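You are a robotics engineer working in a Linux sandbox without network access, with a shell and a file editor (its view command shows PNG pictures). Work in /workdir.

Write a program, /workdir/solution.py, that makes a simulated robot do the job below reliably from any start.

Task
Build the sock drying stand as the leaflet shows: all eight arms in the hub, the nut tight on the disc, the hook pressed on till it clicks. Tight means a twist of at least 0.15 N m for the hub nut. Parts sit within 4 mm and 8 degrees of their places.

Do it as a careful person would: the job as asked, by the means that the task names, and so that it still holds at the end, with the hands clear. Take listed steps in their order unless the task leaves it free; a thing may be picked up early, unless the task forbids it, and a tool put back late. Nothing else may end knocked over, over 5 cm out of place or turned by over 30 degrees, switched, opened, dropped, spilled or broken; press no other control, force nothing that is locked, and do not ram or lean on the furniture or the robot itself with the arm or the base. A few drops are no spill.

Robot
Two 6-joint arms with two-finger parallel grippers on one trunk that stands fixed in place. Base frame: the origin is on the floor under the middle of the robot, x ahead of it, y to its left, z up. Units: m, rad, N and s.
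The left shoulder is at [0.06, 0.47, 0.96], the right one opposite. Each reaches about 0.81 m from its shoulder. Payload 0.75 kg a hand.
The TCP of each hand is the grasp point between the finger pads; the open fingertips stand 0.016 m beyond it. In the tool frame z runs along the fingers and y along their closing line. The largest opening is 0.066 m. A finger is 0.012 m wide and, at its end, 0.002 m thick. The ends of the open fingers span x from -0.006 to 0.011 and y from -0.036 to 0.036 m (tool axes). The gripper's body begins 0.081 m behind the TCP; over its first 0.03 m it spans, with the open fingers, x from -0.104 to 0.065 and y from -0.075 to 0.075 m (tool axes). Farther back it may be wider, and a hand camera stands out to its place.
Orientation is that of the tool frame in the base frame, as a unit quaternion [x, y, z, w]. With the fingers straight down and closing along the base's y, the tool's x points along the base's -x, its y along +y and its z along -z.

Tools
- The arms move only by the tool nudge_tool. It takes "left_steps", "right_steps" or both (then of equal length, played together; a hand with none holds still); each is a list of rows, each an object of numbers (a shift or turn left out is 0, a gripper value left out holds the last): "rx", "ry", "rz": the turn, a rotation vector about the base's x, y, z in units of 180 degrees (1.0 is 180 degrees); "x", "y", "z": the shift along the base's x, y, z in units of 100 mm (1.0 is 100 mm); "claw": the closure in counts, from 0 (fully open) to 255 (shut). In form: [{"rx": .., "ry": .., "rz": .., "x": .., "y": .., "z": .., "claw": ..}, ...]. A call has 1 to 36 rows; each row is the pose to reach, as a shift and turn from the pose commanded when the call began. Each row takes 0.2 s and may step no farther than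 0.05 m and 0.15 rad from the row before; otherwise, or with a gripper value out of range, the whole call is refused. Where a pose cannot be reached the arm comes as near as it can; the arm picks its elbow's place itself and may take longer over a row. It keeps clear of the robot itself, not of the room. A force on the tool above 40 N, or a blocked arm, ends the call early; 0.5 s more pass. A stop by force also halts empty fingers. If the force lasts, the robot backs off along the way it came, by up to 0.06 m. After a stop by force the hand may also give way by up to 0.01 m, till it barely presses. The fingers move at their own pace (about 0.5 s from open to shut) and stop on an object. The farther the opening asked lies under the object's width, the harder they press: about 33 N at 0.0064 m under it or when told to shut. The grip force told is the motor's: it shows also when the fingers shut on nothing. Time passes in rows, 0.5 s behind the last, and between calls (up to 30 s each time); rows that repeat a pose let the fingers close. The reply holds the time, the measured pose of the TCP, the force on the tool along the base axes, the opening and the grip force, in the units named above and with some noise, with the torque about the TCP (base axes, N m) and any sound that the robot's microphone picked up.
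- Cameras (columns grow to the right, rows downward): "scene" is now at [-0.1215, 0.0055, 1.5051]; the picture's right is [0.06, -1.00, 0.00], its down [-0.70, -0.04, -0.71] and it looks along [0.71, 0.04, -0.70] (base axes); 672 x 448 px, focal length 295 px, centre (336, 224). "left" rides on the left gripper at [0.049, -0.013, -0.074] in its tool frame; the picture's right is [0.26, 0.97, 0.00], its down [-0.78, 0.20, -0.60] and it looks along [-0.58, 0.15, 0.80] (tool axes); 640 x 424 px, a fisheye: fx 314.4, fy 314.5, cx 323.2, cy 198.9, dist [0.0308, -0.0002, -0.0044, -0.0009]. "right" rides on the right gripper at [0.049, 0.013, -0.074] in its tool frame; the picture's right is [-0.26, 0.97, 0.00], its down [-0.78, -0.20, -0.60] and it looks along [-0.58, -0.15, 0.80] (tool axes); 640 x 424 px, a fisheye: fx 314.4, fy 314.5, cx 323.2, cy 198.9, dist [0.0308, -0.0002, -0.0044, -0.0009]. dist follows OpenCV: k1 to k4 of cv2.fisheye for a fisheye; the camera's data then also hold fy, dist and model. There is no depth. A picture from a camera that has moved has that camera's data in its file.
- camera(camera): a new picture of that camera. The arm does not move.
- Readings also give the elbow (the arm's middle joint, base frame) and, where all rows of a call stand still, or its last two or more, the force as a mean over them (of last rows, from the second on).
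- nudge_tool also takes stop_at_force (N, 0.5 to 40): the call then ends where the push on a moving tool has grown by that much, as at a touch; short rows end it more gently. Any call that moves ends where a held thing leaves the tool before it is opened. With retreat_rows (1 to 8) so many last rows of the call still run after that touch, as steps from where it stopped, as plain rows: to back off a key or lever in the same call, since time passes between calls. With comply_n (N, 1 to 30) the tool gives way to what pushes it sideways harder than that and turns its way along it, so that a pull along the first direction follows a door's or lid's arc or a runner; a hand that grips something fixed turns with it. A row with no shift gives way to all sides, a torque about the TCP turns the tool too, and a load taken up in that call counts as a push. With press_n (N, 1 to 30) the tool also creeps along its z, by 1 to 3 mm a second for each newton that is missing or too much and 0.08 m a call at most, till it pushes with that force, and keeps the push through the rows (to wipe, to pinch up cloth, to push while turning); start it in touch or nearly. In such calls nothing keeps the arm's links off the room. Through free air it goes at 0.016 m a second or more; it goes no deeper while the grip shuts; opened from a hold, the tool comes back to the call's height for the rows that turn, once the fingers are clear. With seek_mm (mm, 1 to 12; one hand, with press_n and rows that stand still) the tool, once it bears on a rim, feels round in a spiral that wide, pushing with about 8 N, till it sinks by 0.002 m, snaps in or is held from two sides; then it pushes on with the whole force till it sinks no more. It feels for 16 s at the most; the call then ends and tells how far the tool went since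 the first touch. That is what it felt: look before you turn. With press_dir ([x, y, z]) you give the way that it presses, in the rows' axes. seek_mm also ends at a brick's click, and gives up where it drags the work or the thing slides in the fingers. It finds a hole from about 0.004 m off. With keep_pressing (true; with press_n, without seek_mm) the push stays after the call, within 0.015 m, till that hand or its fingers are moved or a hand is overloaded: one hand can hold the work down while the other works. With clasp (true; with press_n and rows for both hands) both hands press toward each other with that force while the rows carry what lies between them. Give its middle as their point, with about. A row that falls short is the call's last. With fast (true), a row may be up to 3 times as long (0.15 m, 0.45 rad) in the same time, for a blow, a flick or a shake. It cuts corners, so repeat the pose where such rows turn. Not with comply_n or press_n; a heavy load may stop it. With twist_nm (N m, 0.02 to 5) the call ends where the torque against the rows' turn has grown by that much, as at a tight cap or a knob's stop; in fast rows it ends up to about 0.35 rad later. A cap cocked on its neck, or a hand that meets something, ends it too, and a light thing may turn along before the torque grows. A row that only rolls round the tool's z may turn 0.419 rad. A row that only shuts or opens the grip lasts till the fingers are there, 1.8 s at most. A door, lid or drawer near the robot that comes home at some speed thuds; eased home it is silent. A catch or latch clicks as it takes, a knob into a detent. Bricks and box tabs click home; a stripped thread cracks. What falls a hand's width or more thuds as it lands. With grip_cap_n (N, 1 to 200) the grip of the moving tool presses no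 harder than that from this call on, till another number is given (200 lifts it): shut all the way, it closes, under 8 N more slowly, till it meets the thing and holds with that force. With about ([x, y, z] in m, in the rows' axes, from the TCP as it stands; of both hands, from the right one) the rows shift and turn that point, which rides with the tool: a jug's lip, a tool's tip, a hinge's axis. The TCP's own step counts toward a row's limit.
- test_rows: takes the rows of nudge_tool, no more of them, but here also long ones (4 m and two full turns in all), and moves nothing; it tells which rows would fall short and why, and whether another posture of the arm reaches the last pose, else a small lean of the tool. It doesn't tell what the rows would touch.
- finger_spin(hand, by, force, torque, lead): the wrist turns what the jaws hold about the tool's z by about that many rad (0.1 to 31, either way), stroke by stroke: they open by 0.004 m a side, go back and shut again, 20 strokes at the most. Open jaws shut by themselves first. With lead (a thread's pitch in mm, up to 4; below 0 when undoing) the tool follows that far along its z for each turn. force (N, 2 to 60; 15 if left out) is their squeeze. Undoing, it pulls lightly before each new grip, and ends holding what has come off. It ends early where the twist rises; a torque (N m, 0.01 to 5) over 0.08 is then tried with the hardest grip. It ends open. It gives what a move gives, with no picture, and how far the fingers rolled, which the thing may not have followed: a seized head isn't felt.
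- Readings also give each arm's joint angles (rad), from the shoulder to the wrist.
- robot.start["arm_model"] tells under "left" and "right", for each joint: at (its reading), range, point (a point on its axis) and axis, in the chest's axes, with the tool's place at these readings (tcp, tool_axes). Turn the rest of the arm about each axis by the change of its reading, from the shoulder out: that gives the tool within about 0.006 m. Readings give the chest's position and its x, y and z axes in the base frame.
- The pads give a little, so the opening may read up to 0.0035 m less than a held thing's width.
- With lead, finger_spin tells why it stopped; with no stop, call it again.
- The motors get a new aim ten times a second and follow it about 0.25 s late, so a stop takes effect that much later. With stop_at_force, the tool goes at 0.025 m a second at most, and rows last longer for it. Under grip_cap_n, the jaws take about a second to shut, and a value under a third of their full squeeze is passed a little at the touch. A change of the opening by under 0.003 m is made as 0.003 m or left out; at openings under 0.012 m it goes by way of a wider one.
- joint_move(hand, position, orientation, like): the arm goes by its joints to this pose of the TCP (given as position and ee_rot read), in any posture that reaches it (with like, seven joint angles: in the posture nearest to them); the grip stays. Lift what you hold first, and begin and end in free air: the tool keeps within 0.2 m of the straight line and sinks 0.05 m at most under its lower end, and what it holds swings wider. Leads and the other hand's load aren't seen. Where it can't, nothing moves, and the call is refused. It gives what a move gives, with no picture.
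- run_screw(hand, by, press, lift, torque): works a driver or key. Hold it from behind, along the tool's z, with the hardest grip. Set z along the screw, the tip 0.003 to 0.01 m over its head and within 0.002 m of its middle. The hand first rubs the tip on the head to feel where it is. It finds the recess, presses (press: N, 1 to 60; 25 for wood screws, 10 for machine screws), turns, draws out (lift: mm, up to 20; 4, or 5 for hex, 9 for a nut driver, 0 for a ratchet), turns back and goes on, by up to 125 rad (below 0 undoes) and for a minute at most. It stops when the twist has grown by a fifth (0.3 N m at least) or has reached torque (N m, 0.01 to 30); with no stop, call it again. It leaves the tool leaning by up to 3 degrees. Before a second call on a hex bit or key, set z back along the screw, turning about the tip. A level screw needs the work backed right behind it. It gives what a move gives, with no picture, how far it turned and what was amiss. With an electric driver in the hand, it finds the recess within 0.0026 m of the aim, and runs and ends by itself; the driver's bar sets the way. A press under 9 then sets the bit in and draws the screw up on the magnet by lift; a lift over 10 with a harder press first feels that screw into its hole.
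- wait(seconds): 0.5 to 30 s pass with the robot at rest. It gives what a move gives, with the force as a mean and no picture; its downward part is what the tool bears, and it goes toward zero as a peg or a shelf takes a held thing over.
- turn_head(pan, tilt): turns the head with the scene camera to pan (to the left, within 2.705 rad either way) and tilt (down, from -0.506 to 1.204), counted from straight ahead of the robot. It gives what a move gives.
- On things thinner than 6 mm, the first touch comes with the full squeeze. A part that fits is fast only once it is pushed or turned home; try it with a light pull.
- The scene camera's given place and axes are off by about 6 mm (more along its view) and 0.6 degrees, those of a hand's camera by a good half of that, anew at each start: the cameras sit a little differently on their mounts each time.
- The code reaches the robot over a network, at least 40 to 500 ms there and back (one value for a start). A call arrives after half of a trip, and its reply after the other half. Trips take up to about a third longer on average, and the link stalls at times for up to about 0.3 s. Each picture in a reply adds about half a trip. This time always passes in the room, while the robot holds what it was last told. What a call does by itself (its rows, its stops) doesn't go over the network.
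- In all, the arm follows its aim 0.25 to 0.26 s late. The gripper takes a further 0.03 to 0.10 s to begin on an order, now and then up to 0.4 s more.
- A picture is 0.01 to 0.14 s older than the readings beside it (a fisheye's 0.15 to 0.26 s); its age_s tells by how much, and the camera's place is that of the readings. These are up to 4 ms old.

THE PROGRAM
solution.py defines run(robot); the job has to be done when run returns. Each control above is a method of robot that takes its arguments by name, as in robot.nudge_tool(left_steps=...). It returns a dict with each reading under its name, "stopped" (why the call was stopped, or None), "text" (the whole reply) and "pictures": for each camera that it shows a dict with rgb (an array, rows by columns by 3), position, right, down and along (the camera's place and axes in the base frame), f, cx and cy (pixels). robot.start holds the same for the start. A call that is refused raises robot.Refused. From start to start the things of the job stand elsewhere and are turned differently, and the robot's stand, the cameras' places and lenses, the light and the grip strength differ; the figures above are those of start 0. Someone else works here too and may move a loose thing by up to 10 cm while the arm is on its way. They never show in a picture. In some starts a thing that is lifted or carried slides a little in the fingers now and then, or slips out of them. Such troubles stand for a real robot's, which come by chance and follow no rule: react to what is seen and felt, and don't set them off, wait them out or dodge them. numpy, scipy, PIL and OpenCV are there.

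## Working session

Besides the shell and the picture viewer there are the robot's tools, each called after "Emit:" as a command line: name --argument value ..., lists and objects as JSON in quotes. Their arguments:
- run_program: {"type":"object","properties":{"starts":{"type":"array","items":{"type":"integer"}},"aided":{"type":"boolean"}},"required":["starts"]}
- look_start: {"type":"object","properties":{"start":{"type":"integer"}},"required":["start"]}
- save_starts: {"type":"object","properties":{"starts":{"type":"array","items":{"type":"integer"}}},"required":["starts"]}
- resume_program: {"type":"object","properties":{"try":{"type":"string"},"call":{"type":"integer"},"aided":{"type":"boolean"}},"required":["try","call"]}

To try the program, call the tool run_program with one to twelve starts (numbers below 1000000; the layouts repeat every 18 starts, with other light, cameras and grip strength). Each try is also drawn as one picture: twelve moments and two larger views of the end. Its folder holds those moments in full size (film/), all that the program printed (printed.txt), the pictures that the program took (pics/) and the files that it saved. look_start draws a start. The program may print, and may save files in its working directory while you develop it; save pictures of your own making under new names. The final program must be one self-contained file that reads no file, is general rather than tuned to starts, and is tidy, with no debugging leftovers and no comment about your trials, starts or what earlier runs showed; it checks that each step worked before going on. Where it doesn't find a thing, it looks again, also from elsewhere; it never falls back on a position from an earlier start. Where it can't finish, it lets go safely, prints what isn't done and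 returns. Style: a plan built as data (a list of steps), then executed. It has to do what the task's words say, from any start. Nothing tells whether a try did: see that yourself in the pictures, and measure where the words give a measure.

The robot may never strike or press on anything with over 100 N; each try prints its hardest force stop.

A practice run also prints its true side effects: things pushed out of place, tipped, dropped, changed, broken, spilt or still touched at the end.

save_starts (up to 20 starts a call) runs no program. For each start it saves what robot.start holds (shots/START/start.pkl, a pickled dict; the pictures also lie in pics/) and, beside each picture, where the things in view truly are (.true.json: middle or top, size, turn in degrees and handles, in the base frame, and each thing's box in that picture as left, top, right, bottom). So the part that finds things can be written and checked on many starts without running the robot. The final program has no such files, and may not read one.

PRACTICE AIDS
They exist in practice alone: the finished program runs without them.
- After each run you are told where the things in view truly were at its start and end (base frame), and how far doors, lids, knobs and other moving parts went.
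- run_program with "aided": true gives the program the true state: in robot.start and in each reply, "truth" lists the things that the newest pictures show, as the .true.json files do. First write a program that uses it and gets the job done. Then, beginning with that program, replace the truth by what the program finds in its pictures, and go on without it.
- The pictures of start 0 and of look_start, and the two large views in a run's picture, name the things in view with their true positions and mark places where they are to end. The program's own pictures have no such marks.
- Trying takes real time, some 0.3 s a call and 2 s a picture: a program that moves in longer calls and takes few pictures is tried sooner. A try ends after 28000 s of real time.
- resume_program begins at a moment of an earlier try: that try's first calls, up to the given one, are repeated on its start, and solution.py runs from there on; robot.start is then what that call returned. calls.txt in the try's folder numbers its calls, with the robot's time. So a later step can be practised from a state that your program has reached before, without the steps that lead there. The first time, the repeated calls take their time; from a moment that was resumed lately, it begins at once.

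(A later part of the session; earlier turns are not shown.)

```bash
cd /workdir && cat src/70_building.py src/90_plan.py
```

```text
# ---------------------------------------------------------------- building the stand

@dataclasses.dataclass(eq=False)
class Joint:
    """How a part goes onto the stand.

    Its seats are the poses in the base at which it comes to rest, all equally good. Its tip meets the base depth
    above a seat. The other hand watches from one of the elevations (degrees)."""
    part: Kind
    base: Kind
    seats: list
    depth: float
    force: float
    elevations: tuple = (10, 20, 0, 30)
    tip: tuple = (0, 0, 0)

    @property
    def rise(self):
        """How high over a seat the part arrives: so that it is clear of the base even if it has slid in the fingers."""
        return self.depth + {POLE: 0.04, HUB: 0.028}.get(self.part, 0.018)


def turned(T, count):
    return [T @ turn("z", 2 * np.pi * k / count) for k in range(count)]


def turn_doubt(thing):
    """How far a look may change the turn of a part on the stand. The pole's is not to be told from the side."""
    return 0.005 if thing.kind is POLE else 0.05


POLE_IN_FOOT = Joint(POLE, FOOT, turned(shift(z=0.016), 4), 0.045, 22, (35, 25, 45, 15))
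HUB_ON_POLE = Joint(HUB, POLE, turned(shift(z=0.112), 4), 0.038, 22, (0, -10, 10, -20, 20))
POCKETS = [turn("z", angle * DEG) @ shift(0.0194, 0, 0.0614) for angle in (135, 225, 45, 315, 180, 90, 270, 0)]
ARM_IN_HUB = [Joint(PEG_ARM, HUB, [pocket], 0.017, 12, (20, 30, 10, 40), (0, 0, -0.017)) for pocket in POCKETS]
DISC_ON_HUB = Joint(DISC, HUB, turned(shift(z=0.076), 24), 0.021, 6)
NUT_ON_STUD = Joint(NUT, DISC, turned(shift(z=0.0166), 24), 0.004, 3)
HOOK_ON_PIN = Joint(HOOK, NUT, turned(shift(z=0.0206), 24), 0.0076, 4)
PRESSING_GRIPS = (grips((0, 0, 20), 6, (0, 180), range(-20, 21, 5), 15, lambda lean: (lean / 30) ** 2, (-3, 0, 3))
                  + [dataclasses.replace(grip, cost=grip.cost + 2) for grip in GRIPS[HOOK] if grip.pose[2, 2] < -0.6])
EASY_REACH = 0.525
PITCH = 1.25 * MM
TIGHT = 0.26


class Builder(Handler):
    """Puts the stand together."""

    def __init__(self, robot):
        super().__init__(robot)
        self.tight_twists = []

    def working_spot(self):
        """Where to slide the foot next: into easy reach of the arm at the rack, and as near as can be to the other."""
        bench, foot, rack = self.bench, self.bench.the(FOOT), self.bench.the(RACK)
        here = foot.pose[:3, 3]
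        spots = np.vstack([here, self.free_spots(foot, 0.083, overhang=0.035)[0]])
        way = here + np.linspace(0, 1, 12)[:, None, None] * (spots - here)
        near = self.nearer_arm(rack.middle)
        own, other = (np.linalg.norm((spots - arm.shoulder[:3, 3])[:, :2], axis=1) for arm in (near, self.other(near)))
        cost = (8 * np.maximum(own - EASY_REACH, 0) + np.maximum(other - EASY_REACH, 0)
                + 4 * np.maximum(0.08 - bench.inset(spots), 0) + 2 * np.maximum(0.3 - spots[:, 0], 0)
                + 0.15 * np.linalg.norm(spots - here, axis=1))
        for thing in bench.things:
            if thing is not foot and thing.pose is not None and not self.carrier(thing):
                gaps = footprint_gap(thing.kind.shape, thing.pose, way)
                wanted = 0.11 if thing.kind in (RACK, BOARD, PEG_ARM) else 0.21
                cost += 2 * np.maximum(wanted - gaps[-1], 0) + 10 * (gaps.min(0) < min(0.083, gaps[0, 0] - MM))
        return spots[cost.argmin()] if cost.min() < cost[0] - 0.09 else None

    def place_foot(self):
        """Slides the foot, which is too heavy to lift, to where the arms can work on it."""
        foot = self.bench.the(FOOT)
        for _ in range(8):
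            if foot.pose is None:
                self.seek(foot)
            spot = self.working_spot()
            dbg('foot from', fmt(foot.pose[:3, 3] * 1e3), 'to', spot, [np.linalg.norm((foot.middle - a.shoulder[:3, 3])[:2]).round(3) for a in self.arms])
            if spot is None:
                foot.holder = FOOT
                return
            self.recover(empty_handed=True)
            way = spot - foot.pose[:3, 3]
            outward = spot - self.nearer_arm(self.bench.the(RACK).middle).shoulder[:3, 3]
            twist = wrapped(heading(outward) + np.pi / 8 - heading(foot.pose[:3, 0]), np.pi / 4)
            choices = [dataclasses.replace(grip, cost=2 - 2 * (unit(way) @ (foot.pose @ grip.pose)[:3, 1]) ** 2)
                       for grip in GRIPS[FOOT]]
            sites = [self.site(foot, [T], 0, choices) for T in (foot.pose, nudged(foot.pose, np.r_[way, twist * UP]))]
            carry = best_carry(*sites)
            if not carry:
                raise Failure("no grip suits the foot")
            arm, grip = self.arms[carry[1]], choices[carry[2]]
            self.grasp(arm, foot, grip)
            way = spot - foot.pose[:3, 3]
            self.drag(arm, way * min(1, 0.13 / (1 + grip.cost) / np.linalg.norm(way)), twist)
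            self.let_go(arm)
            foot.pose = shift(*foot.pose[:2, 3], self.bench.height) @ turn("z", heading(foot.pose[:3, 0]))
            if not self.inspect(foot, [9 * MM, 9 * MM, MM, 0.004, 0.004, 0.15], arm):
                foot.lose()
        raise Failure("the foot does not slide to its place")

    @staticmethod
    def drag(arm, way, twist):
        """Draws the held thing along the table, with as much pull as it takes."""
        start, whole, pull = arm.tool(), np.r_[way[:2], 0, twist * UP], 12.0
        for _ in range(25):
            here = arm.tool()[:3, 3]
            left = (start[:3, 3] + whole[:3] - here) * [1, 1, 0]
            if np.linalg.norm(left) < 0.01 or left @ way < 0 or pull > 30:
                return
            stride = min(0.035, 0.8 * np.linalg.norm(left))
            T = nudged(start, whole * np.clip(1 - (np.linalg.norm(left) - stride) / np.linalg.norm(way), 0, 1))
            T[:2, 3] = (here + stride * unit(left))[:2]
            arm.glide(T, 0.09, pull * unit(left))
            lag = stride - (arm.tool()[:3, 3] - here) @ unit(left)
            dbg('   drag', '%.1f' % pull, fmt(left * 1e3), 'lag %.1f' % (lag * 1e3), fmt(between(T, arm.tool()) * 1e3), arm.reading('ft_force'), arm.opening())
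            pull += np.clip(300 * lag, -4, 4) + 1.4 * (lag > 0.8 * stride)

    def seek(self, thing):
        """A part that was last seen on the stand may have moved with it, so then the stand is sought first."""
        foot, last_pose = self.bench.the(FOOT), thing.last_pose
        stand = [(part.kind.shape, part.pose) for part in self.bench.things if part.fitted]
        if not thing.fitted and last_pose is not None and clearance([(thing.kind.shape, last_pose)], stand) < 0.01:
            place = inverse(foot.pose) @ last_pose
            super().seek(foot)
            thing.pose = foot.pose @ place
            if self.inspect(thing, [2 * MM, 2 * MM, 4 * MM, 0.04, 0.04, turn_doubt(thing)], elevations=(20, 30, 45)):
                return
            thing.lose()
        super().seek(thing)

    def see_joint(self, arm, joint, watched, doubt=1.0):
        """Finds the held part and the part that is to take it, from the carrying hand's view and the other hand's."""
        views = [self.rig.look(arm.side), *watched]
        for view in views:
            view.stray = 2 * MM if view in watched else 0.2 * MM
        for view, stray in zip(views, self.see_hold(arm, views).strays):
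            view.pose, view.stray = pose(-stray) @ view.pose, 0.3 * MM
        base = self.bench.the(joint.base)
        mouth = pose(apply(base.pose @ joint.seats[0], np.add(joint.tip, joint.depth * UP)))
        spread = doubt * np.array([1.8 * MM, 1.8 * MM, 1.4 * MM, 0.008, 0.008, turn_doubt(base)])
        if not self.bench.refit(base, views, spread, mouth):
            self.seek(base)
            raise Failure(f"the {base.kind.name} is not where it was")

    def see_socket(self, arm):
        """Shows the other hand the hub from below: its top does not tell how the square socket is turned."""
        helper, pole = self.other(arm), self.bench.the(POLE)
        spot = pole.middle + 0.21 * UP + 0.12 * unit((arm.shoulder[:3, 3] - pole.middle) * [1, 1, 0])
        poses = turned(pose(spot), 24)
        self.park(helper)
        self.travel(arm, poses[self.best_place(arm, poses, 0)] @ inverse(arm.hold))
        if self.watch(helper, spot, (-35, -28, -20)):
            view, held = self.rig.look(helper.side), arm.tool() @ arm.hold
            whole = fit(HUB.shape, held, [3 * MM] * 3 + [0.05, 0.05, 0.01], [view])
            socket = max((fit(HUB_SOCKET, T, [0.3 * MM] * 3 + [0.005, 0.005, 0.08], [view], (), T, 1)
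                          for T in turned(whole.pose, 48)[:12]), key=lambda found: found.merit)
            twist = wrapped(heading((inverse(held) @ socket.pose)[:3, 0]), np.pi / 2)
            dbg('   socket', 'm %.2f %.2f' % (whole.merit, socket.merit), '%.1f' % (twist / DEG))
            if socket.merit > FOUND - 0.1 and abs(twist) > 3 * DEG:
                arm.hold = arm.hold @ turn("z", twist)

    def watch_seat(self, arm, joint, seat, across):
        """Has the other hand look at a seat, if it can across a direction. Returns its view in a list, if there is one."""
        T, helper = self.bench.the(joint.base).pose @ seat, self.other(arm)
        lowest = arm.bodies(arm.reach(T @ inverse(arm.hold)), jaw_gap(arm.opening()))
        mouth = apply(T, joint.tip) + joint.depth * UP
        found = self.watch(helper, mouth, joint.elevations, keep_from=lowest, across=across)
        return [self.rig.look(helper.side)] if found else []

    def line_up(self, arm, joint):
        """Brings the held part just over a seat. Returns that seat, and the other hand if that watches.

        An arm hides little from the hand that carries it; the other parts are watched from two sides."""
        def hover(gap):
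            return base.pose @ seat @ shift(z=joint.depth + gap) @ inverse(arm.hold)

        base = self.bench.the(joint.base)
        seat = joint.seats[self.best_place(arm, [base.pose @ seat for seat in joint.seats], joint.rise)]
        self.park(self.other(arm))
        self.travel(arm, hover(joint.rise - joint.depth))
        watched = self.watch_seat(arm, joint, seat, (base.pose @ seat)[:3, 0] * (joint.part is PEG_ARM))
        self.see_joint(arm, joint, watched)
        arm.glide(hover(0.009), 0.05)
        arm.settle(hover(0.005), (1.5 * MM, 2 * MM, 0.02), apply(arm.hold, joint.tip), 3)
        watched = [self.rig.look(view.camera) for view in watched]
        if watched and joint.part is not PEG_ARM:
            watched += self.watch_seat(arm, joint, seat, 2 * unit((base.middle - watched[0].pose[:3, 3]) * [1, 1, 0]))
        self.see_joint(arm, joint, watched, 0.35 * max(len(watched), 1))
        arm.settle(hover(0.002), (0.5 * MM, 1.2 * MM, 0.015), apply(arm.hold, joint.tip), 4)
        return seat, self.other(arm) if watched else None

    @staticmethod
    def feel_in(arm, joint, home):
        """Lowers the part and, while it stands on the rim, slides it about under a light push. Tells whether it sank."""
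        def place():
            return between(rim, arm.tool() @ tip)

        tip = pose(apply(arm.hold, joint.tip))
        rim = pose((home @ tip)[:3, 3] + joint.depth * UP, arm.tool()[:3, :3])
        aim, push, slides, top = np.zeros(6), 0.0, 0, -0.6 * MM
        while slides < 16:
            height = place()[2]
            aim[2] = height - (MM if push else 3 * MM)
            arm.hop(*arm.aims([arm.reach(nudged(rim, aim) @ inverse(tip))], -push * UP))
            dbg('      feel', fmt(1e3 * aim[:2]), '|', fmt(1e3 * place()), arm.reading('ft_force'))
            if place()[2] < top - min(3 * MM, 0.5 * joint.depth):
                return True
            if place()[2] > height - 0.8 * MM:
                slides, push, top = slides + 1, 2.0, max(top, min(place()[2], 0.5 * MM))
                aim = np.sqrt(slides) * np.r_[MM * np.cos(2.4 * slides), MM * np.sin(2.4 * slides), 0, 0, 0,
                                              0.014 * (-1) ** slides * (len(joint.seats) < 8)]
            elif push:
                aim[:2] = place()[:2]
        return False

    @staticmethod
    def push_home(arm, joint, home):
        """Guides the part down, and pushes and rocks it where it sticks. Tells how far it stays over its seat."""
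        def height():
            return arm.tool()[2, 3] - home[2, 3]

        push, stuck = 1.0, 0
        while height() > (2 * MM if stuck else 0.5 * MM) and stuck < 5:
            before = height()
            rock = min(stuck, 2) * MM * np.array([np.cos(2.4 * stuck), np.sin(2.4 * stuck)])
            arm.press(shift(*rock, max(before - (0.004 if stuck else 0.015), -MM)) @ home, push, 0.04)
            dbg('      push', push, fmt(1e3 * between(home, arm.tool())), arm.reading('ft_force'))
            if before - height() < 1.5 * MM:
                push, stuck = push + joint.force / 4, stuck + 1
        return height()

    def order_pockets(self):
        """Counts the hub's pockets so that the one toward the rack is filled last."""
        hub = self.bench.the(HUB)
        toward = heading(apply(inverse(hub.pose), self.bench.the(RACK).middle))
        hub.pose = hub.pose @ turn("z", toward - wrapped(toward, np.pi / 4))

    def part_for(self, joint):
        """The part for a joint. Of the arms: one near the stand that leaves a handy arm for each later pocket.

        An arm of the rack is not handy once one of the hub hangs over it."""
        base = self.bench.the(joint.base)
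        parts = [thing for thing in self.bench.things if thing.kind is joint.part and not thing.fitted]
        for thing in [base] + parts:
            if thing.pose is None:
                self.seek(thing)
        at_hand = [thing for thing in parts if thing.holder is None]
        if at_hand or len(parts) == 1:
            return (at_hand + parts)[0]
        liking = np.array([grip.cost for grip in GRIPS[joint.part]])[:, None]
        sources = [self.source(thing).costs + liking for thing in parts]
        lifted = [(PEG_ARM.shape, shift(z=pull_out(thing)) @ thing.pose) for thing in parts]
        mounted, costs = [(PEG_ARM.shape, base.pose @ pocket) for pocket in POCKETS], []
        for k in range(ARM_IN_HUB.index(joint), len(POCKETS)):
            end = self.site(parts[0], [base.pose @ POCKETS[k]], joint.rise).costs
            costs.append(np.array([min(np.min(source + end), 9) + 3 * (clearance([body], mounted[:k]) < 0.025)
                                   for source, body in zip(sources, lifted)]))
        costs[0] += [2 * np.linalg.norm(thing.middle - base.middle) for thing in parts]
        return parts[linear_sum_assignment(costs)[1][0]]

    def insert(self, thing, joint):
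        """Fetches the part, sets it into a seat and lets it go. Then it looks how the part sits."""
        base = self.bench.the(joint.base)
        if joint.base is FOOT:
            self.place_foot()
        arm = self.carrier(thing) or self.fetch(thing, [base.pose @ seat for seat in joint.seats], joint.rise)
        if joint.part is HUB:
            self.see_socket(arm)
        seat, helper = self.line_up(arm, joint)
        home = base.pose @ seat @ inverse(arm.hold)
        if not self.feel_in(arm, joint, home):
            if joint.part is HUB:
                arm.hold = arm.hold @ turn("z", np.pi / 4)
            raise Failure(f"the {joint.part.name} does not find its way in")
        if self.push_home(arm, joint, home) > max(joint.depth / 2, 4 * MM):
            raise Failure(f"the {joint.part.name} sticks")
        self.let_go(arm)
        self.see_seat(thing, base, (arm, helper))

    def see_seat(self, thing, base, hands):
        """Finds a part that has been let go, and the one under it."""
        views = [self.rig.look(hand.side) for hand in hands if hand]
        self.bench.refit(base, views, [1.5 * MM] * 3 + [0.006, 0.006, 0.6 * turn_doubt(base)])
        snug = [1.5 * MM] * 3 + [0.03, 0.03, 0.6 * turn_doubt(thing)]
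        loose = [2 * MM, 2 * MM, 8 * MM, 0.08, 0.08, 1.6 * turn_doubt(thing)]
        if not self.bench.refit(thing, views, snug, thing.pose, wider=loose):
            thing.lose()
            self.seek(thing)

    def sits(self, thing, joint):
        """Tells whether the part, as last seen, rests in a seat."""
        T = inverse(self.bench.the(joint.base).pose @ joint.seats[0]) @ thing.pose
        dbg('   sits', fmt(1e3 * between(np.eye(4), T))) if abs(T[2, 3]) < 0.05 else 0
        return (not self.carrier(thing) and np.linalg.norm(T[:2, 3]) < 5 * MM and T[2, 3] < 3 * MM
                and angle_between(T[:3, 2], UP) < 9 * DEG)

    def mount(self, joint, fasten=None):
        thing = self.part_for(joint)
        if not self.sits(thing, joint):
            self.insert(thing, joint)
        if not self.sits(thing, joint):
            raise Failure(f"the {joint.part.name} does not sit right")
        if fasten:
            fasten(self, thing)
        if joint.part is PEG_ARM:
            thing.pose = self.bench.the(joint.base).pose @ joint.seats[0]
        thing.holder, self.rig.sounds, self.looked_from, self.missed_from = FOOT, "", [], []

    def wrench_grip(self, nut):
        """The arm and the grip, from as straight above as can be, that leave the wrist half a turn to go."""
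        options = []
        for arm, lean in itertools.product(self.arms, range(0, 19, 2)):
            azimuth = heading(nut.middle - arm.shoulder[:3, 3])
            roll = wrapped(azimuth - heading(nut.pose[:3, 0]), np.pi / 4) - np.pi / 2
            T = pose(apply(nut.pose, 0.01 * UP)) @ attitude(azimuth, lean * DEG, roll) @ shift(z=-0.01)
            cost = arm.strain(np.array([T, T @ shift(z=-STAND_OFF)])).max() + (lean / 6) ** 2
            options.append((cost, arm, inverse(nut.pose) @ T))
        _, arm, T = min(options, key=lambda option: option[0])
        return arm, Grip(T, 0.029, 0, T)

    def tighten(self, nut):
        """Runs the nut down by half turns of the wrist, till the twist twice reaches TIGHT beyond the wrist's friction.

        The open fingers go back a little higher, so that they do not scrape on the disc."""
        def roll(aim, sixteenths):
            arm.hop(aim + sixteenths * np.pi / 16 * np.eye(6)[5])
            return -arm.reading("wrist_torque") @ arm.tool()[:3, 2]

        def over(T):
            return arm.aims([arm.reach(shift(z=4 * MM) @ T)])

        def gap():
            return nut.pose[2, 3] - disc.pose[2, 3] - 0.0096

        def gripping():
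            return -2.5 * MM < arm.opening() - grip.width < 5 * MM

        def tight():
            return len(self.tight_twists) >= 2

        disc, (arm, grip) = self.bench.the(DISC), self.wrench_grip(nut)
        start = self.approach(arm, nut, grip)
        friction, runs_freely = np.median([roll(arm.aim, 1) for _ in range(3)]), False
        for _ in range(20):
            arm.hop(*over(start))
            arm.settle(start, (0.8 * MM, 1.2 * MM, 0.02), 0.01 * UP, 4)
            if np.linalg.norm(between(arm.tool(), start)[:3]) > 6 * MM:
                break
            arm.grip(0)
            aim, rolled = arm.aim + arm.flex(arm.joints(), -2 * UP * (gap() > 3 * MM)), 0
            while rolled < 16 and gripping() and not tight():
                rolled = min(rolled + (1 if not runs_freely else 2 if gap() < MM else 4), 16)
                twist = roll(aim, rolled) - friction
                runs_freely = twist < 0.4 * TIGHT
                if twist >= TIGHT and gripping():
                    self.tight_twists.append(twist)
                dbg('      roll', rolled, '%.2f' % twist, fmt(1e3 * between(start, arm.tool())[:3]), arm.opening(), arm.reading('ft_force'))
            dbg('   stroke', _, rolled, '%.2f' % friction, arm.opening())
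            sunk = shift(z=-np.clip(gap(), 0, PITCH * rolled / 32))
            start, nut.pose = sunk @ start, sunk @ nut.pose @ turn("z", -rolled * np.pi / 16)
            if tight() or not gripping():
                break
            arm.play([arm.aim] + over(arm.tool()), opening=0.044)
        self.let_go(arm, grip.width)
        self.watch(arm, nut.pose[:3, 3], (15, 25, 35, 45))
        self.see_seat(nut, disc, [arm])
        dbg('   gap %.1f' % (1e3 * gap()))
        if abs(gap()) > 2 * MM:
            self.tight_twists.clear()
        if not tight():
            raise Failure("the nut is not tight on the disc")
        print(f"The nut is on the disc, with a twist of about {self.tight_twists[-1]:.2f} N m.")

    def press_on(self, hook):
        """Takes the hook from above, if it can with the fingertips on its sleeve, and bears down harder till it clicks."""
        def clicked():
            since_it_came_off = self.rig.sounds.split("pop")[-1]
            return "snap" in since_it_came_off or "click" in since_it_came_off

        if clicked():
            return
        site = self.site(hook, [hook.pose], 0, PRESSING_GRIPS)
        carry = best_carry(site, site)
        if not carry:
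            raise Failure("no grip suits the hook")
        arm = self.arms[carry[1]]
        self.grasp(arm, hook, site.choices[carry[2]])
        q = arm.joints()
        for push in range(6, 48, 3):
            arm.play(arm.aims([q], -push * UP))
            dbg('   press', push, fmt(1e3 * between(arm.tool(q), arm.tool())), arm.reading('ft_force'))
            if clicked() or arm.reading("ft_force")[2] > 36:
                break
        arm.relax()
        self.let_go(arm)
        if not clicked():
            raise Failure("the hook has not clicked")


# ---------------------------------------------------------------- the plan

PLAN = [
    ("find the parts", Builder.get_bearings),
    ("place the foot", Builder.place_foot),
    ("pole into the foot", Builder.mount, POLE_IN_FOOT),
    ("hub onto the pole", Builder.mount, HUB_ON_POLE),
    ("order the pockets", Builder.order_pockets),
    *((f"arm {number} into the hub", Builder.mount, joint) for number, joint in enumerate(ARM_IN_HUB, 1)),
    ("disc onto the hub", Builder.mount, DISC_ON_HUB),
    ("nut tight on the disc", Builder.mount, NUT_ON_STUD, Builder.tighten),
    ("hook pressed on till it clicks", Builder.mount, HOOK_ON_PIN, Builder.press_on),
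]
LAST_STEP = ("hands clear", Builder.clear_hands)
TRIES = 12


def carry_out(builder, name, action, *arguments):
    """Does a step, and does it anew where it fails. Tells whether it got done."""
    dbg('STEP', name)
    for failures in range(TRIES):
        try:
            if failures:
                builder.recover(empty_handed=failures % 3 == 0)
            action(builder, *arguments)
            dbg(mark(''.join(name.split()[:1 + name.startswith('arm')])) or '')
            return True
        except Exception as failure:
            dbg('CRASH', traceback.format_exc()) if not isinstance(failure, Failure) else 0
            print(f"Trouble with '{name}': {failure}.")
            dbg(mark(f'fail{len(LOG)}') or '')
    return False


def run(robot):
    builder = Builder(robot)
    undone = list(itertools.dropwhile(lambda step: carry_out(builder, *step), PLAN))
    if not carry_out(builder, *LAST_STEP):
        undone.append(LAST_STEP)
    print("Not done: " + "; ".join(step[0] for step in undone) if undone else "The stand is built.")
```

```bash
cd /workdir && cat src/18_parts.py src/55_bench.py
```

```text
# ---------------------------------------------------------------- the things of the job

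@dataclasses.dataclass(eq=False)
class Kind:
    """A kind of thing: its shape, how many turns about its z look alike (0: all), and how it may lie."""
    name: str
    shape: Shape
    sides: int
    tilts: tuple = (0,)
    teal: bool = False

    def rests(self):
        """Its poses at rest on the plane z = 0, with its middle over the origin."""
        turned = [turn("x", tilt * DEG) @ pose(-self.shape.ball[0]) for tilt in self.tilts]
        return [shift(z=-apply(T, self.shape.cloud)[:, 2].min()) @ T for T in turned]


def square(half, z):
    return rectangle(-half, half, -half, half, z)


def around(shape, count):
    return joined(shape.at(turn("z", 2 * np.pi * k / count)) for k in range(count))


def cone(radius0, z0, radius1, z1):
    return Shape([np.vstack([circle(radius0, z0, 20), circle(radius1, z1, 20)]) * MM]) + loop(circle(radius1, z1))


def plate(corners, half_width):
    """A flat piece in the plane y = 0, from its corners (x, z)."""
    return prism(*(np.insert(np.array(corners, float), 1, y, 1) for y in (-half_width, half_width)))


def lobes(z):
    return circle(1, z, 32) * np.c_[np.tile([[15.4], [14.9], [14.4], [14.9]], (8, 2)), np.ones(32)]


def peg(x):
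    return plate([(x - 4.2, -48), (x + 4.2, -48), (x + 7.6, -6), (x - 7.6, -6)], 3.9)


BOW = [[15 * np.cos(a), 0, 42 + 15 * np.sin(a)] for a in np.linspace(-43, 188, 13) * DEG]
BAR = plate([(-4.9, 0), (126.5, 3.4), (126.5, 13.6), (-4.9, 13.6)], 3.95) + block(-4.4, 4.4, -3.3, 3.3, -17, 0)
KNOB = (Shape([np.vstack([circle(15, 5.5, 8), circle(15, 14.3, 8), circle(11, 16, 8)]) * MM])
        + loop(lobes(5.5)) + loop(lobes(14.3)) + line([[0, 0, 5.5], [0, 0, 14.3]], 15.1))
HUB_SOCKET = Shape([np.vstack([square(8, 1), square(8, 2)]) * MM]) + loop(square(8.1, 0))

FOOT = Kind("foot", drum(75.3, 0, 9.5) + cone(75.3, 9.5, 71.4, 16) + drum(20, 16, 61) + loop(square(8.05, 61)), 4)
POLE = Kind("pole", prism(square(6.3, 0), square(7.9, 2.5)) + block(-7.9, 7.9, -7.9, 7.9, 2.5, 147.5)
            + prism(square(7.9, 147.5), square(6.3, 150)), 4, (0, 90, 82))
HUB = Kind("hub", drum(19, 0, 38) + drum(29, 38, 61.4) + drum(11, 61.4, 75) + drum(3.8, 75, 96.3) + HUB_SOCKET
           + around(loop(rectangle(14.75, 24.05, -3.7, 3.7, 61.4)), 8), 4, (0, 76, 90))
PEG_ARM = Kind("arm", BAR + peg(56) + peg(114.3), 1, (90, -90), teal=True)
DISC = Kind("disc", drum(26.9, 0.3, 9.6) + loop(circle(4.5, 0.3)) + loop(circle(4.5, 9.6)), 0)
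NUT = Kind("nut", KNOB.at(turn("z", np.pi / 8)) + drum(9.4, 0.3, 5.5) + loop(circle(4.2, 0.3))
           + drum(10.9, 16, 18.8) + drum(3.3, 18.8, 28.2), 8, (0, 90, 135), teal=True)
HOOK = Kind("hook", Shape(drum(9, 0, 17).hulls) + line([[0, 0, 0.5], [0, 0, 16]], 9, 1) + loop(circle(8.9, 0))
            + loop(circle(3.9, 0)) + wire(np.array([[0, 0, 18], [0, 0, 25]] + BOW), 2.88), 1, (98, -98, 0))
RACK = Kind("arm board", block(-90, 90, -140, 140, 0, 6) + block(-77.5, -53.5, -138, 138, 6, 62)
            + block(14, 24, -139, 139, 6, 62), 1)
BOARD = Kind("hub board", block(-85, 85, -125, 125, 0, 8) + drum(18, 8, 28).at(shift(0.045, 0.09))
             + drum(3, 8, 16).at(shift(-0.045, -0.085)), 1)
LEAFLET = Kind("leaflet", plate([(-96, 0), (45, 265), (47, 0)], 210), 1)

RACK_SLOTS = [shift(-0.0653, 0.036 * (k - 3.5), 0.062) for k in range(8)]
END_FOR_END = shift(z=0.15) @ turn("y", np.pi)
CUP = shift(0.045, 0.09, 0.008)
WEDGED_IN_CUP = [CUP @ shift(z=0.013) @ turn("z", k * np.pi / 2) @ turn("x", 13 * DEG) for k in range(4)]


# ---------------------------------------------------------------- what stands where

FOUND, SURE = 0.3, 0.45


@dataclasses.dataclass(eq=False)
class Thing:
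    """A thing and its pose, if that is known. Its holder is the foot, the rack or the board that it is stuck in."""
    kind: Kind
    pose: np.ndarray = None
    last_pose: np.ndarray = None
    holder: Kind = None

    @property
    def middle(self):
        return apply(self.pose, self.kind.shape.ball[0])

    @property
    def fitted(self):
        return self.holder is FOOT

    def lose(self):
        self.last_pose, self.pose, self.holder = self.pose, None, None


class Bench:
    """The table, the things on it, and the robot's own fixed parts."""

    def __init__(self, rig):
        self.rig = rig
        kinds = [FOOT, RACK, BOARD, LEAFLET, POLE, HUB, DISC, NUT, HOOK] + [PEG_ARM] * 8
        self.things = [Thing(kind) for kind in kinds]
        shoulders = [arm.shoulder_read for arm in rig.arms.values()]
        self.heights = shoulders[0][2, 3] - np.arange(0.15, 0.29, LAYER)
        self.height, self.rim, self.table_edge = self.heights[0], None, None
        self.fixed = [(block(-400, 118, -590, 590, -200, -125), np.mean(shoulders, 0))]
        self.fixed += [(drum(88, -125, -35) + drum(60, -35, 35), T) for T in shoulders]

    def the(self, kind):
        return next(thing for thing in self.things if thing.kind is kind)

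    def bodies(self, *but):
        """The things whose places are known, other than these and those in the hands."""
        but += tuple(arm.held for arm in self.rig.arms.values())
        return [(thing.kind.shape, thing.pose) for thing in self.things if thing.pose is not None and thing not in but]

    def screens(self, but=None):
        held = [body for arm in self.rig.arms.values() if arm.held is not but for body in self.load(arm)]
        return [(shape, T, 0.3 * MM) for shape, T in self.bodies(but) + held]

    def load(self, arm, q=None):
        return [(arm.held.kind.shape, arm.tool(q) @ arm.hold)] if arm.held else []

    def room(self, bodies, others, enough=0.03):
        """The least gap from the bodies to the others, the table and the robot's fixed parts."""
        lowest = min(apply(T, shape.corners)[:, 2].min() for shape, T in bodies)
        return clearance(bodies, others + self.fixed, min(enough, lowest - self.height))

    def inset(self, points):
        """How far inside the table's rim the points are."""
        return -np.max(points[..., :2] @ self.rim[:, :2].T + self.rim[:, 2], -1)

    def match(self, thing, at, views, spread, frame=None, wider=None):
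        """The best fit of a thing near a pose, within the wider spread if that fits clearly better."""
        screens = self.screens(thing)
        found = fit(thing.kind.shape, at, spread, views, screens, frame)
        if wider is not None:
            farther = fit(thing.kind.shape, at, wider, views, screens, frame, tries=6)
            dbg('   wider', 'm %.2f s %.0f' % (farther.merit, farther.support), fmt(1e3 * between(at, farther.pose))) if farther.merit > max(0.25, 1.04 * found.merit) else 0
            found = farther if farther.merit > 1.15 * found.merit else found
            if found.merit < FOUND + 0.05 and thing.kind is PEG_ARM:
                slid = look_alike(thing.kind, found.pose, views, screens)
                found = slid if slid.merit > 1.3 * found.merit else found
        dbg('   refit', thing.kind.name, 'm %.2f s %.0f' % (found.merit, found.support), fmt(1e3 * between(at, found.pose)), note(views, thing.kind, found))
        share = teal_share(thing.kind, found.pose, views, screens)
        return found if (share > 0.25 if thing.kind.teal else share < 0.55) else Fit(at)

    def refit(self, thing, views, spread, frame=None, wider=None):
        """Corrects a thing's pose from new views. Returns the fit, or None if the views do not show the thing there."""
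        found = self.match(thing, thing.pose, views, spread, frame, wider)
        if found.merit < FOUND:
            return None
        self.move(thing, found.pose)
        return found

    def find_slide(self, pole, views, frame):
        """Finds how far the pole has slid down in the fingers. Its long edges fit at any height, so each is tried."""
        spread = [3 * MM, 0.5 * MM, 3 * MM, 0.015, 0.05, 0.015]
        fits = [fit(POLE.shape, shift(z=-slide * MM) @ pole.pose, spread, views, self.screens(pole), frame, tries=2)
                for slide in range(0, 40, 6)]
        best = max(fits, key=lambda found: found.merit)
        dbg('   slide', fmt([f.merit for f in fits], '%.2f'))
        if best.merit > 1.06 * fits[0].merit:
            pole.pose = best.pose

    def move(self, thing, T):
        for part in self.group(thing):
            if part is not thing:
                part.pose = T @ inverse(thing.pose) @ part.pose
        thing.pose = T

    def find(self, thing, relief, least=SURE, heights=None, kind=None):
        """Seeks a thing in its holder, where it was, and wherever it may rest. Tells whether a fit has the least merit."""
        def views_of(T):
            return best_views(relief.views, apply(T, kind.shape.ball[0]))

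        if thing.fitted:
            return self.find_stand(relief)
        kind, lost, options = kind or thing.kind, thing.last_pose is not None, []
        snug, loose = [1.5 * MM] * 3 + [0.02] * 3, [3 * MM, 3 * MM, 5 * MM, 0.1, 0.1, 0.05]
        for holder, T in self.holders(thing):
            found = self.match(thing, T, views_of(T), snug)
            if found.merit > (0.55 if lost else FOUND):
                break
            options.append(found)
        else:
            if lost:
                options += [self.match(thing, T, views_of(T), snug, T, loose)
                            for T in self.wedged(thing) + [thing.last_pose]]
            heights = self.height + 8 * MM * np.arange(2 + lost) if heights is None else heights
            options.append(search(kind, relief, heights, self.bodies(*self.group(thing))))
            holder, found = None, max(options, key=lambda option: option.merit)
            if found.merit > 0.2 and (kind.sides > 1 or kind is PEG_ARM):
                found = max(found, look_alike(kind, found.pose, views_of(found.pose), self.screens(thing)),
                            key=lambda option: option.merit * option.support)
            dbg('   search', kind.name, 'm %.2f s %.0f' % (found.merit, found.support), found.pose is not None and fmt(found.pose[:3, 3] * 1e3), '%.2f' % options[-1].merit)
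            if found.merit + 0.08 * (kind is NUT) < least:
                return False
        self.move(thing, found.pose)
        thing.holder = holder
        relief.explain(thing.kind.shape, thing.pose)
        return True

    def find_stand(self, relief):
        """Seeks what has been built so far: the foot first and, if that has moved, how the whole is turned."""
        foot, best = self.the(FOOT), Fit(None)
        whole = joined(part.kind.shape.at(inverse(foot.pose) @ part.pose) for part in self.group(foot))
        screens = [(*body, 0) for body in self.bodies(*self.group(foot))]
        spread, yaw = [3 * MM, 3 * MM, MM, 0.004, 0.004, 0.03], heading(foot.pose[:3, 0])
        for T in relief.guesses(FOOT, FOOT.rests[0], [self.height], each=1):
            views = best_views(relief.views, T[:3, 3], 4)
            place = fit(FOOT.shape, T, spread, views, screens).pose[:3, 3]
            most = 44 if np.linalg.norm((place - foot.pose[:3, 3])[:2]) > 3 * MM or len(self.group(foot)) > 3 else 2
            turns = [pose(place) @ turn("z", yaw + angle * DEG) for angle in range(-most, most + 1, 2)]
            T = ranked(whole, turns, views, screens)[0]
            best = max(best, fit(whole, T, spread, views, screens, T), key=lambda found: found.merit)
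        dbg('   stand', 'm %.2f s %.0f' % (best.merit, best.support), best.pose is not None and fmt(between(foot.pose, best.pose) * 1e3))
        if best.merit > FOUND - 0.05:
            self.move(foot, best.pose)
        return best.merit > FOUND - 0.05

    def group(self, thing):
        """The thing and all that goes with it."""
        return [part for part in self.things if part is thing or part.holder is (FOOT if thing.fitted else thing.kind)]

    def find_near(self, thing, views, spot, least):
        extent = 0.3 if thing.kind is RACK else 0.2
        relief = Relief(best_views(views, spot, 6) or views, np.array([spot[:2] - extent, spot[:2] + extent]))
        relief.on_table = self.inset(relief.cells) > -0.02
        for shape, T in self.bodies(*self.group(thing)) + [(self.table_edge, np.eye(4))]:
            relief.explain(shape, T)
        return self.find(thing, relief, least)

    def wedged(self, thing):
        """The poses in which the pole may stick in the mouth of its cup."""
        board = self.the(BOARD).pose
        return [board @ T for T in WEDGED_IN_CUP] if thing.kind is POLE and board is not None else []

    def holders(self, thing):
        """The free places of the cup or the rack that are made for this thing."""
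        holder, places = {POLE: (BOARD, [CUP]), PEG_ARM: (RACK, RACK_SLOTS)}.get(thing.kind, (BOARD, []))
        if self.the(holder).pose is None:
            return []
        taken = [T[:3, 3] for shape, T in self.bodies(thing) if shape is thing.kind.shape]
        places = [self.the(holder).pose @ place for place in places]
        return [(holder, T) for T in places if all(np.linalg.norm(T[:3, 3] - other) > 0.015 for other in taken)]

    def balance_colours(self, views):
        """Notes how each camera shows white: as the foot, where that is not overexposed."""
        foot = self.the(FOOT)
        for camera, white in self.rig.whites.items():
            seen = np.vstack([white] + [colours(FOOT, foot.pose, view) for view in views if view.camera == camera])
            white[:] = np.sqrt(3) * np.median(unit(seen[seen.max(1) < 250]), 0)

    def survey(self, views):
        """Finds the table's height and rim, and the things. Those found make the rest stand out in a second round."""
        relief, foot = Relief(views), self.the(FOOT)
        if not self.find(foot, relief, FOUND + 0.06, self.heights):
            raise Failure("the foot is not to be seen")
        self.height = foot.pose[2, 3]
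        self.balance_colours(views)
        rim = relief.table_top(self.height, foot.middle)
        self.rim, self.table_edge = ConvexHull(rim).equations, loop(np.insert(rim, 2, self.height, 1) / MM)
        relief.explain(self.table_edge, np.eye(4))
        full_rack = Kind("full rack", RACK.shape + joined(PEG_ARM.shape.at(slot) for slot in RACK_SLOTS), 1)
        for kind, looks in ((RACK, full_rack), (BOARD, BOARD), (LEAFLET, LEAFLET)):
            self.find(self.the(kind), relief, FOUND + 0.06, [self.height], looks)
        self.height = np.median([T[2, 3] for _, T in self.bodies(self.the(LEAFLET))])
        for thing in 2 * (self.things[9:] + self.things[4:9]):
            if thing.pose is None:
                self.find(thing, relief)
```

```bash
cd /workdir && cat src/60_moves.py; cat dev/drop.py dev/go.py dev/log.py
```

```text
# ---------------------------------------------------------------- getting about

DOWN = np.diag([-1.0, 1, -1, 1])


def attitude(azimuth, lean=0.0, roll=0.0):
    """The tool's axes with the fingers down, then leant so that they point toward the azimuth."""
    return turn("z", azimuth) @ turn("y", -lean) @ DOWN @ turn("z", roll)


def beside_shoulder(arm, ahead, inward, up, azimuth, lean, roll):
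    """A tool pose from the shoulder, mirrored for the right arm (m and degrees)."""
    side = np.sign(arm.shoulder_read[1, 3])
    return arm.shoulder_read @ shift(ahead, -side * inward, up) @ attitude(*DEG * np.r_[side * azimuth, lean, side * roll])


def sweep(change):
    """About how far the hand moves with this change of the joint angles."""
    return np.linalg.norm(change * [0.55, 0.55, 0.45, 0.25, 0.25, 0.13], axis=-1)


RETREATS = [(0.05, 1, 0), (0.1, 0.95, 0), (0.17, 0.85, 0), (0.26, 0.7, 0), (0.34, 0.55, 0), (0.05, 0.7, 0),
            (0.16, 0.55, 0), (0.005, 0.8, 0), (0.005, 1, 0.2), (0.005, 1, -0.2), (0.17, 0.85, 0.25), (0.17, 0.85, -0.25)]
PARKED = (0.21, -0.12, 0.14, 30, 0, 0)
GLANCES = [(0.30, -0.04, 0.11, -25, 22, 0), (0.40, 0.03, 0.04, -60, 30, 0), (0.34, -0.03, 0.04, -120, 30, -60),
           (0.19, 0.42, 0.04, -90, 20, -100), (0.24, 0.22, 0.04, -40, 35, -80), (0.36, 0.37, 0.06, -40, 35, -25),
           (0.30, 0.35, 0.03, 0, -15, 0), (0.39, 0.17, 0.03, -30, -15, 0), (0.16, 0.29, 0.16, -10, 20, -10),
           (0.45, 0.08, 0.07, -10, 5, 10), (0.38, 0.17, 0.12, -10, 25, 30), (0.34, 0.25, 0.09, -30, 10, 60),
           (0.42, 0.11, 0.04, 0, 35, 95), (0.28, 0.22, 0.04, 80, 30, 110)]


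class Mover:
    """Moves the arms about the bench without touching anything, and looks for things."""

    def __init__(self, robot):
        self.rig = Rig(robot)
        self.arms = list(self.rig.arms.values())
        self.bench = Bench(self.rig)
        self.looked_from, self.missed_from = [], []

    def other(self, arm):
        return self.arms[1 - self.arms.index(arm)]

    def get_bearings(self):
        """Looks at the room from many sides, well above the table, to calibrate the robot and find the things."""
        def go(arm, place):
            arm.play(arm.aims([arm.solve(beside_shoulder(arm, *place))]), 0.24)

        for arm in self.arms:
            q = arm.joints()
            arm.jump(np.r_[q[0], q[1] - 0.2, q[2:] + [0.1, 0, 0.1, 0]])
            go(arm, PARKED)
        views = []
        for pan, tilt in ((0.35, 0.75), (-0.35, 0.75), (0, 0.85)):
            self.rig.call("turn_head", pan=pan, tilt=tilt)
            views.append(self.rig.look("scene"))
        for arm in self.arms:
            for place in GLANCES:
                go(arm, place)
                views.append(self.rig.look(arm.side))
            go(arm, PARKED)
        agreeing = self.rig.calibrate(views)
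        dbg('agree', agreeing, *[fmt(np.r_[a.offset, between(a.mount_read, a.mount), between(a.shoulder_read, a.shoulder)] * 1e3, '%.0f') + ';' for a in self.arms])
        if np.median(agreeing) < 30:
            raise Failure("the pictures do not agree with each other")
        self.bench.survey(views)
        if self.bench.the(RACK).pose is None:
            self.seek(self.bench.the(RACK))

    def room(self, arm, q, opening, others, enough=0.03):
        """How clear the arm and its load are at these joint angles."""
        *hand, forearm, upper = arm.bodies(q, opening)
        hand += self.bench.load(arm, q)
        return self.bench.room(hand + [forearm], others, clearance(hand, [upper], enough))

    def route(self, arm, goal, width, berth):
        """The postures of a clear way to the goal, or None: straight through the joints, or over what is between."""
        start = arm.joints()
        others = self.bench.bodies() + self.other(arm).bodies() + self.bench.load(self.other(arm))
        ends = [(q, self.room(arm, q, width, others)) for q in (start, goal)]
        stops = np.array([start, goal] + self.retreats(arm, start) + self.retreats(arm, goal))

        @functools.cache
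        def clear(a, b):
            for q in np.linspace(stops[a], stops[b], int(sweep(stops[b] - stops[a]) / 0.025) + 2)[1:]:
                need = min([0.028] + [gap - 2 * MM + 0.12 * max(sweep(q - end) - 0.05, 0) for end, gap in ends])
                if self.room(arm, q, width, others) < min(need, berth * need):
                    return False
            return True

        lengths = sweep(stops[:, None] - stops) + 0.02
        while True:
            toward = shortest_path(lengths, indices=1, return_predecessors=True)[1]
            if toward[0] < 0:
                return None
            route = [0]
            while route[-1] != 1:
                route.append(toward[route[-1]])
            blocked = next((leg for leg in itertools.pairwise(route) if not clear(*leg)), None)
            if blocked is None:
                dbg('   travel', arm.side, route, fmt(goal, '%.2f'), 'room', fmt([e[1] * 1e3 for e in ends], '%.0f'), berth)
                return list(stops[route[1:]])
            lengths[blocked] = lengths[blocked[::-1]] = np.inf

    def travel(self, arm, T, opening=None):
        """Brings the tool to a pose by a clear way, if it can one that gives everything a wide berth."""
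        goal, width = arm.reach(T), max(arm.opening(), opening or 0)
        route = next(filter(None, (self.route(arm, goal, width, berth) for berth in (1, 0.7, 0.35))), None)
        if not route:
            raise Failure(f"the {arm.side} arm has no clear way")
        arm.trim = np.zeros(6)
        arm.play(arm.aims(route), 0.16 if arm.held else 0.22, opening)

    @staticmethod
    def retreats(arm, q):
        """Postures with the wrist higher, nearer or more to a side than at q, and the hand turned much the same way."""
        wrist = forward(np.eye(4), q)[1][4]
        postures = []
        for rise, share, swing in RETREATS:
            radius = max(share * np.linalg.norm(wrist[:2]), 0.2)
            raised = backward(np.eye(4), shift(radius, 0, wrist[2] + rise + HAND))
            posture = np.r_[q[0] + swing, raised[1:3], q[3], q[4] + np.cos(q[3]) * np.sum(q[1:3] - raised[1:3]), q[5]]
            if np.isfinite(posture).all():
                postures.append(np.clip(posture, *(arm.limits.T + arm.offset + [[0.03], [-0.03]])))
        return postures

    def park(self, arm):
        T = beside_shoulder(arm, *PARKED)
        if np.linalg.norm(between(arm.tool(), T)) > 0.1:
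            self.travel(arm, T, None if arm.held else OPEN)
        if not arm.in_step:
            arm.jump(arm.solve(T))

    def viewpoints(self, arm, point, elevations, distances, keep_from=(), across=np.zeros(3), dip=0.25):
        """Tool poses, the best first, from which the hand's camera sees the point, if it can across a direction.

        The line of sight dips toward the fingers. Places that have been looked from in this step come later."""
        sight = unit([-dip, -6 * arm.mount[1, 3], 1])
        sideways = unit(np.cross(sight, [1, 0, 0]))
        eye_to_tool = inverse(pose(arm.mount[:3, 3], np.c_[np.cross(sideways, sight), sideways, sight]))
        ways = list(itertools.product(range(0, 360, 15), enumerate(elevations), enumerate(distances), range(0, 360, 60)))
        poses = np.array([pose(point) @ attitude(azimuth * DEG, (90 - elevation) * DEG, roll * DEG) @ shift(z=-distance)
                          for azimuth, (_, elevation), (_, distance), roll in ways]) @ eye_to_tool
        joints = backward(arm.shoulder, poses)
        costs = (arm.strain(poses) + [0.4 * way[1][0] + 0.3 * way[2][0] for way in ways]
                 + 0.25 * np.nan_to_num(np.abs(joints - arm.joints()).max(1)) + (poses[:, :3, :3] @ sight @ across) ** 2
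                 + 0.3 * sum(np.linalg.norm(poses[:, :3, 3] - place, axis=1) < 0.06 for place in self.looked_from))
        busy = self.other(arm).bodies() + list(keep_from)
        others = self.bench.bodies() + busy + self.bench.load(self.other(arm))
        screens = [(shape, T, 0) for shape, T in others]
        for k in np.argsort(costs)[:np.isfinite(costs).sum()]:
            eye = apply(poses[k], arm.mount[:3, 3])
            near = point[None] + 0.045 * unit(eye - point)
            if not hidden(near, eye, screens, 3 * MM).any() and self.room(arm, joints[k], OPEN, others) > 0.025:
                yield poses[k]

    def watch(self, arm, point, elevations=(60, 45, 75, 30), distances=(0.17, 0.22, 0.3), **wishes):
        """Points an empty hand's camera at the point. Tells whether it could."""
        for T in itertools.islice(self.viewpoints(arm, point, elevations, distances, **wishes), 0, 12, 4):
            try:
                self.looked_from.append(T[:3, 3])
                self.travel(arm, T, OPEN)
                return True
            except Failure as failure:
                print(f"Looking from elsewhere, as {failure}.")
        return False

    def nearer_arm(self, point):
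        return min(self.arms, key=lambda arm: np.linalg.norm(point - arm.shoulder[:3, 3]) + bool(arm.held))

    def inspect(self, thing, spread, arm=None, **wishes):
        """Takes a close look at a thing. Tells whether it is about where it should be."""
        arm = arm or self.nearer_arm(thing.middle)
        self.park(self.other(arm))
        return self.watch(arm, thing.middle, **wishes) and self.bench.refit(thing, [self.rig.look(arm.side)], spread)

    def seek(self, thing):
        """Looks for a thing that is not where it was: first round that place, then all over the table."""
        height, views = self.bench.height, []
        spots = [np.array([x, y, height]) for x in (0.34, 0.56) for y in (-0.42, -0.16, 0.1, 0.36)]
        last_pose = thing.last_pose if thing.pose is None else thing.pose
        if last_pose is not None:
            last_seen = apply(last_pose, thing.kind.shape.ball[0])
            spots.sort(key=lambda spot: np.linalg.norm(spot - last_seen))
            spots.insert(0, np.r_[last_seen[:2], height])
        for spot in spots:
            arm = self.nearer_arm(spot)
            self.park(self.other(arm))
            eyes, aimed = [], spot + 0.06 * thing.fitted * UP
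            for T in self.viewpoints(arm, aimed, (62, 50, 75), (0.3, 0.36, 0.24), dip=0.5):
                eye = apply(T, arm.mount[:3, 3])
                if all(np.linalg.norm(eye - other) > 0.15 for other in eyes):
                    eyes.append(eye)
                    self.looked_from.append(T[:3, 3])
                    self.travel(arm, T, OPEN)
                    views.append(self.rig.look(arm.side))
                if len(eyes) == 3:
                    break
            if eyes and self.bench.find_near(thing, views, spot, SURE):
                return
        if not any(self.bench.find_near(thing, views, spot, FOUND + 0.05) for spot in spots):
            raise Failure(f"the {thing.kind.name} is nowhere to be seen")


_take=Handler.take; _dropped=set()
def _take_and_drop(self,arm,thing,grip):
    if thing in _dropped: return _take(self,arm,thing,grip)
    _dropped.add(thing); self.grasp(arm,thing,grip)
    arm.glide(shift(z=pull_out(thing)*np.random.uniform(0.65,1) if thing.kind is PEG_ARM else 0.05)@arm.tool(),0.07)
    arm.grip(arm.opening()+0.005); raise Failure('test drop')
Handler.take=_take_and_drop
if RESUME:
    _k=[''.join(s[0].split()[:1+s[0].startswith('arm')]) for s in PLAN]
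    if FROM.startswith('fail'):
        _i=_k.index(AT); _s=PLAN[_i]; _first=[1]
        def _f(w,*a):
            if _first: _first.pop(); raise Failure('resumed')
            _s[1](w,*a)
        PLAN[:]=[(_s[0],_f,*_s[2:])]+PLAN[_i+1:]
    else: PLAN[:]=PLAN[_k.index(FROM)+1:]
if globals().get('UNTIL'): PLAN[:]=PLAN[:[''.join(s[0].split()[:1+s[0].startswith('arm')]) for s in PLAN].index(UNTIL)+1]
import pickle, time, traceback, base64, zlib
np.set_printoptions(precision=4, suppress=True, linewidth=200, legacy='1.25')
fmt=lambda v,k='%5.1f':' '.join(k%x for x in np.ravel(v))
LOG=[]; TXT=[]; VIEWS=[]; DUMP={'marks':{}}; CLOCK=[0]; RESUME=None
def dbg(*a): TXT.append(f'[{len(LOG)} v{len(VIEWS)-1} {CLOCK[0]:.0f}s] '+' '.join(str(x) for x in a))
def note(views,kind,found):
    for k,v in enumerate(views): v.fits.append((kind.name,inverse(v.pose)@(found.pose if found.strays is None else pose(found.strays[k])@found.pose),found.merit))
    return ''
_print=print
def print(*a):
    dbg("PRINT",*a)
    if not str(a[0]).startswith(("Trouble","Looking","The nut is on")): _print(str(a[0])[:60])
_call=Rig.call
def _logged(self,name,**kw):
    try: r=_call(self,name,**kw)
    except Failure: LOG.append(dict(name=name,kw=kw,r={})); raise
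    LOG.append(dict(name=name,kw=kw,r={k:v for k,v in r.items() if k!='pictures'})); CLOCK[0]=r.get('clock',CLOCK[0])
    if r.get('truth'): DUMP['truth']=r['truth']
    ex=[l for l in r['text'].split('\n') if not l.startswith(('left_','right_','chest','head','clock','taken','stops so')) and 'allow' not in l]
    if ex: dbg('   TEXT',str(ex)[:300])
    return r
Rig.call=_logged
_look=Rig.look
def _looked(self,c):
    v=_look(self,c); v.truth=LOG[-1]['r'].get('truth'); v.call=len(LOG); v.n=len(VIEWS); v.fits=[]; v.hands=[(a.tool(),a.opening()) for a in self.arms.values()]; VIEWS.append(v)
    for old in VIEWS[-60:-59]: old.__dict__.pop('slopes',None)
    return v
Rig.look=_looked
_play=Arm.play
def _played(self,*a,**k):
    try: return _play(self,*a,**k)
    finally:
        if LOG: LOG[-1].update(side=self.side,aim=self.aim.copy(),q=self.joints(),sag=self.sag(self.joints()),way=self.way.copy())
Arm.play=_played
_hop=Arm.hop
def _hopped(self,*a,**k):
    try: return _hop(self,*a,**k)
    finally: LOG[-1].update(side=self.side,aim=self.aim.copy(),q=self.joints(),sag=self.sag(self.joints()),way=self.way.copy())
Arm.hop=_hopped
_init=Mover.__init__
def _inited(self,robot):
    global W
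    W=self
    if RESUME is None: DUMP['start']={k:(v if k!='pictures' else {c:{**p,'rgb':np.zeros((1,1,3))} for c,p in v.items()}) for k,v in robot.start.items()}; return _init(self,robot)
    S=pickle.loads(zlib.decompress(base64.b64decode(RESUME))); DUMP['start']=S['start']; DUMP['base']=0
    class R: start=S['start']
    _init(self,R); self.rig.robot=robot; restore(self,S)
    if 'left_position' in robot.start: self.rig.readings=robot.start
Mover.__init__=_inited
def restore(w,S):
    w.rig.whites=S.get('whites',w.rig.whites); w.rig.readings=S['readings']; w.rig.head_mount=S['head']; b=w.bench; b.height,b.rim=S['height'],S['rim']; b.table_edge=Shape([],S['edge'].astype(float))
    for t,d in zip(b.things,S['things']): t.__dict__.update(d); t.holder={'foot':FOOT,'arm board':RACK,'hub board':BOARD}.get(d['holder']) if 'holder' in d else FOOT if d['fitted'] or t.kind is FOOT else RACK if t.kind is PEG_ARM else None
    for a,d in zip(w.arms,S['arms']): a.__dict__.update(d); a.held=None if d['held'] is None else b.things[d['held']]
def mark(name):
    b=W.bench; dbg('MARK',name)
    if b.rim is None: return
    DUMP['marks'][name]=pickle.loads(pickle.dumps(dict(call=len(LOG),start=DUMP['start'],readings={k:v for k,v in W.rig.readings.items() if k not in('pictures','truth')},head=W.rig.head_mount,whites=W.rig.whites,height=b.height,rim=b.rim,edge=b.table_edge.edges[::2].astype(np.float16),
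        things=[{k:v.name if isinstance(v,Kind) else v for k,v in t.__dict__.items() if k!='kind'} for t in b.things],
        arms=[{**{k:v for k,v in a.__dict__.items() if k not in('rig','limits')},'held':a.held and b.things.index(a.held)} for a in W.arms])))
def save():
    open('dbg.txt','w').write('\n'.join(TXT)+'\n')
    DUMP['cal']={a.side:(a.offset,a.mount,a.shoulder) for a in W.arms}
    vs=[{k:x for k,x in v.__dict__.items() if k in ('camera','white','rgb','focal','centre','fisheye','read','pose','joints','tool','truth','call','n','hands','fits')} for v in VIEWS]
    for v in vs: v['rgb']=cv2.imencode('.jpg',v['rgb'],[cv2.IMWRITE_JPEG_QUALITY,97,cv2.IMWRITE_JPEG_SAMPLING_FACTOR,cv2.IMWRITE_JPEG_SAMPLING_FACTOR_444])[1].tobytes()
    pickle.dump(dict(log=LOG,views=vs,dump=DUMP),open('log.pkl','wb'))
def truth(*names):
    for t in DUMP.get('truth',[]):
        if any(n in t['name'] for n in names) and t['foot_top_z'][1]>0.85 or t['name'] in names: dbg('   TRUTH',t['name'],t['centre'],t['yaw'],t['tilt'],t['foot_top_z'])
experiment=globals().get('run')
def run(robot):
    t0=time.time()
    try: experiment(robot)
    except BaseException: dbg(traceback.format_exc()); _print(traceback.format_exc()[-120:])
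    finally: mark('end'); dbg('rss',__import__('resource').getrusage(0).ru_maxrss//1024,'cpu',time.process_time(),'wall',time.time()-t0); save()
```

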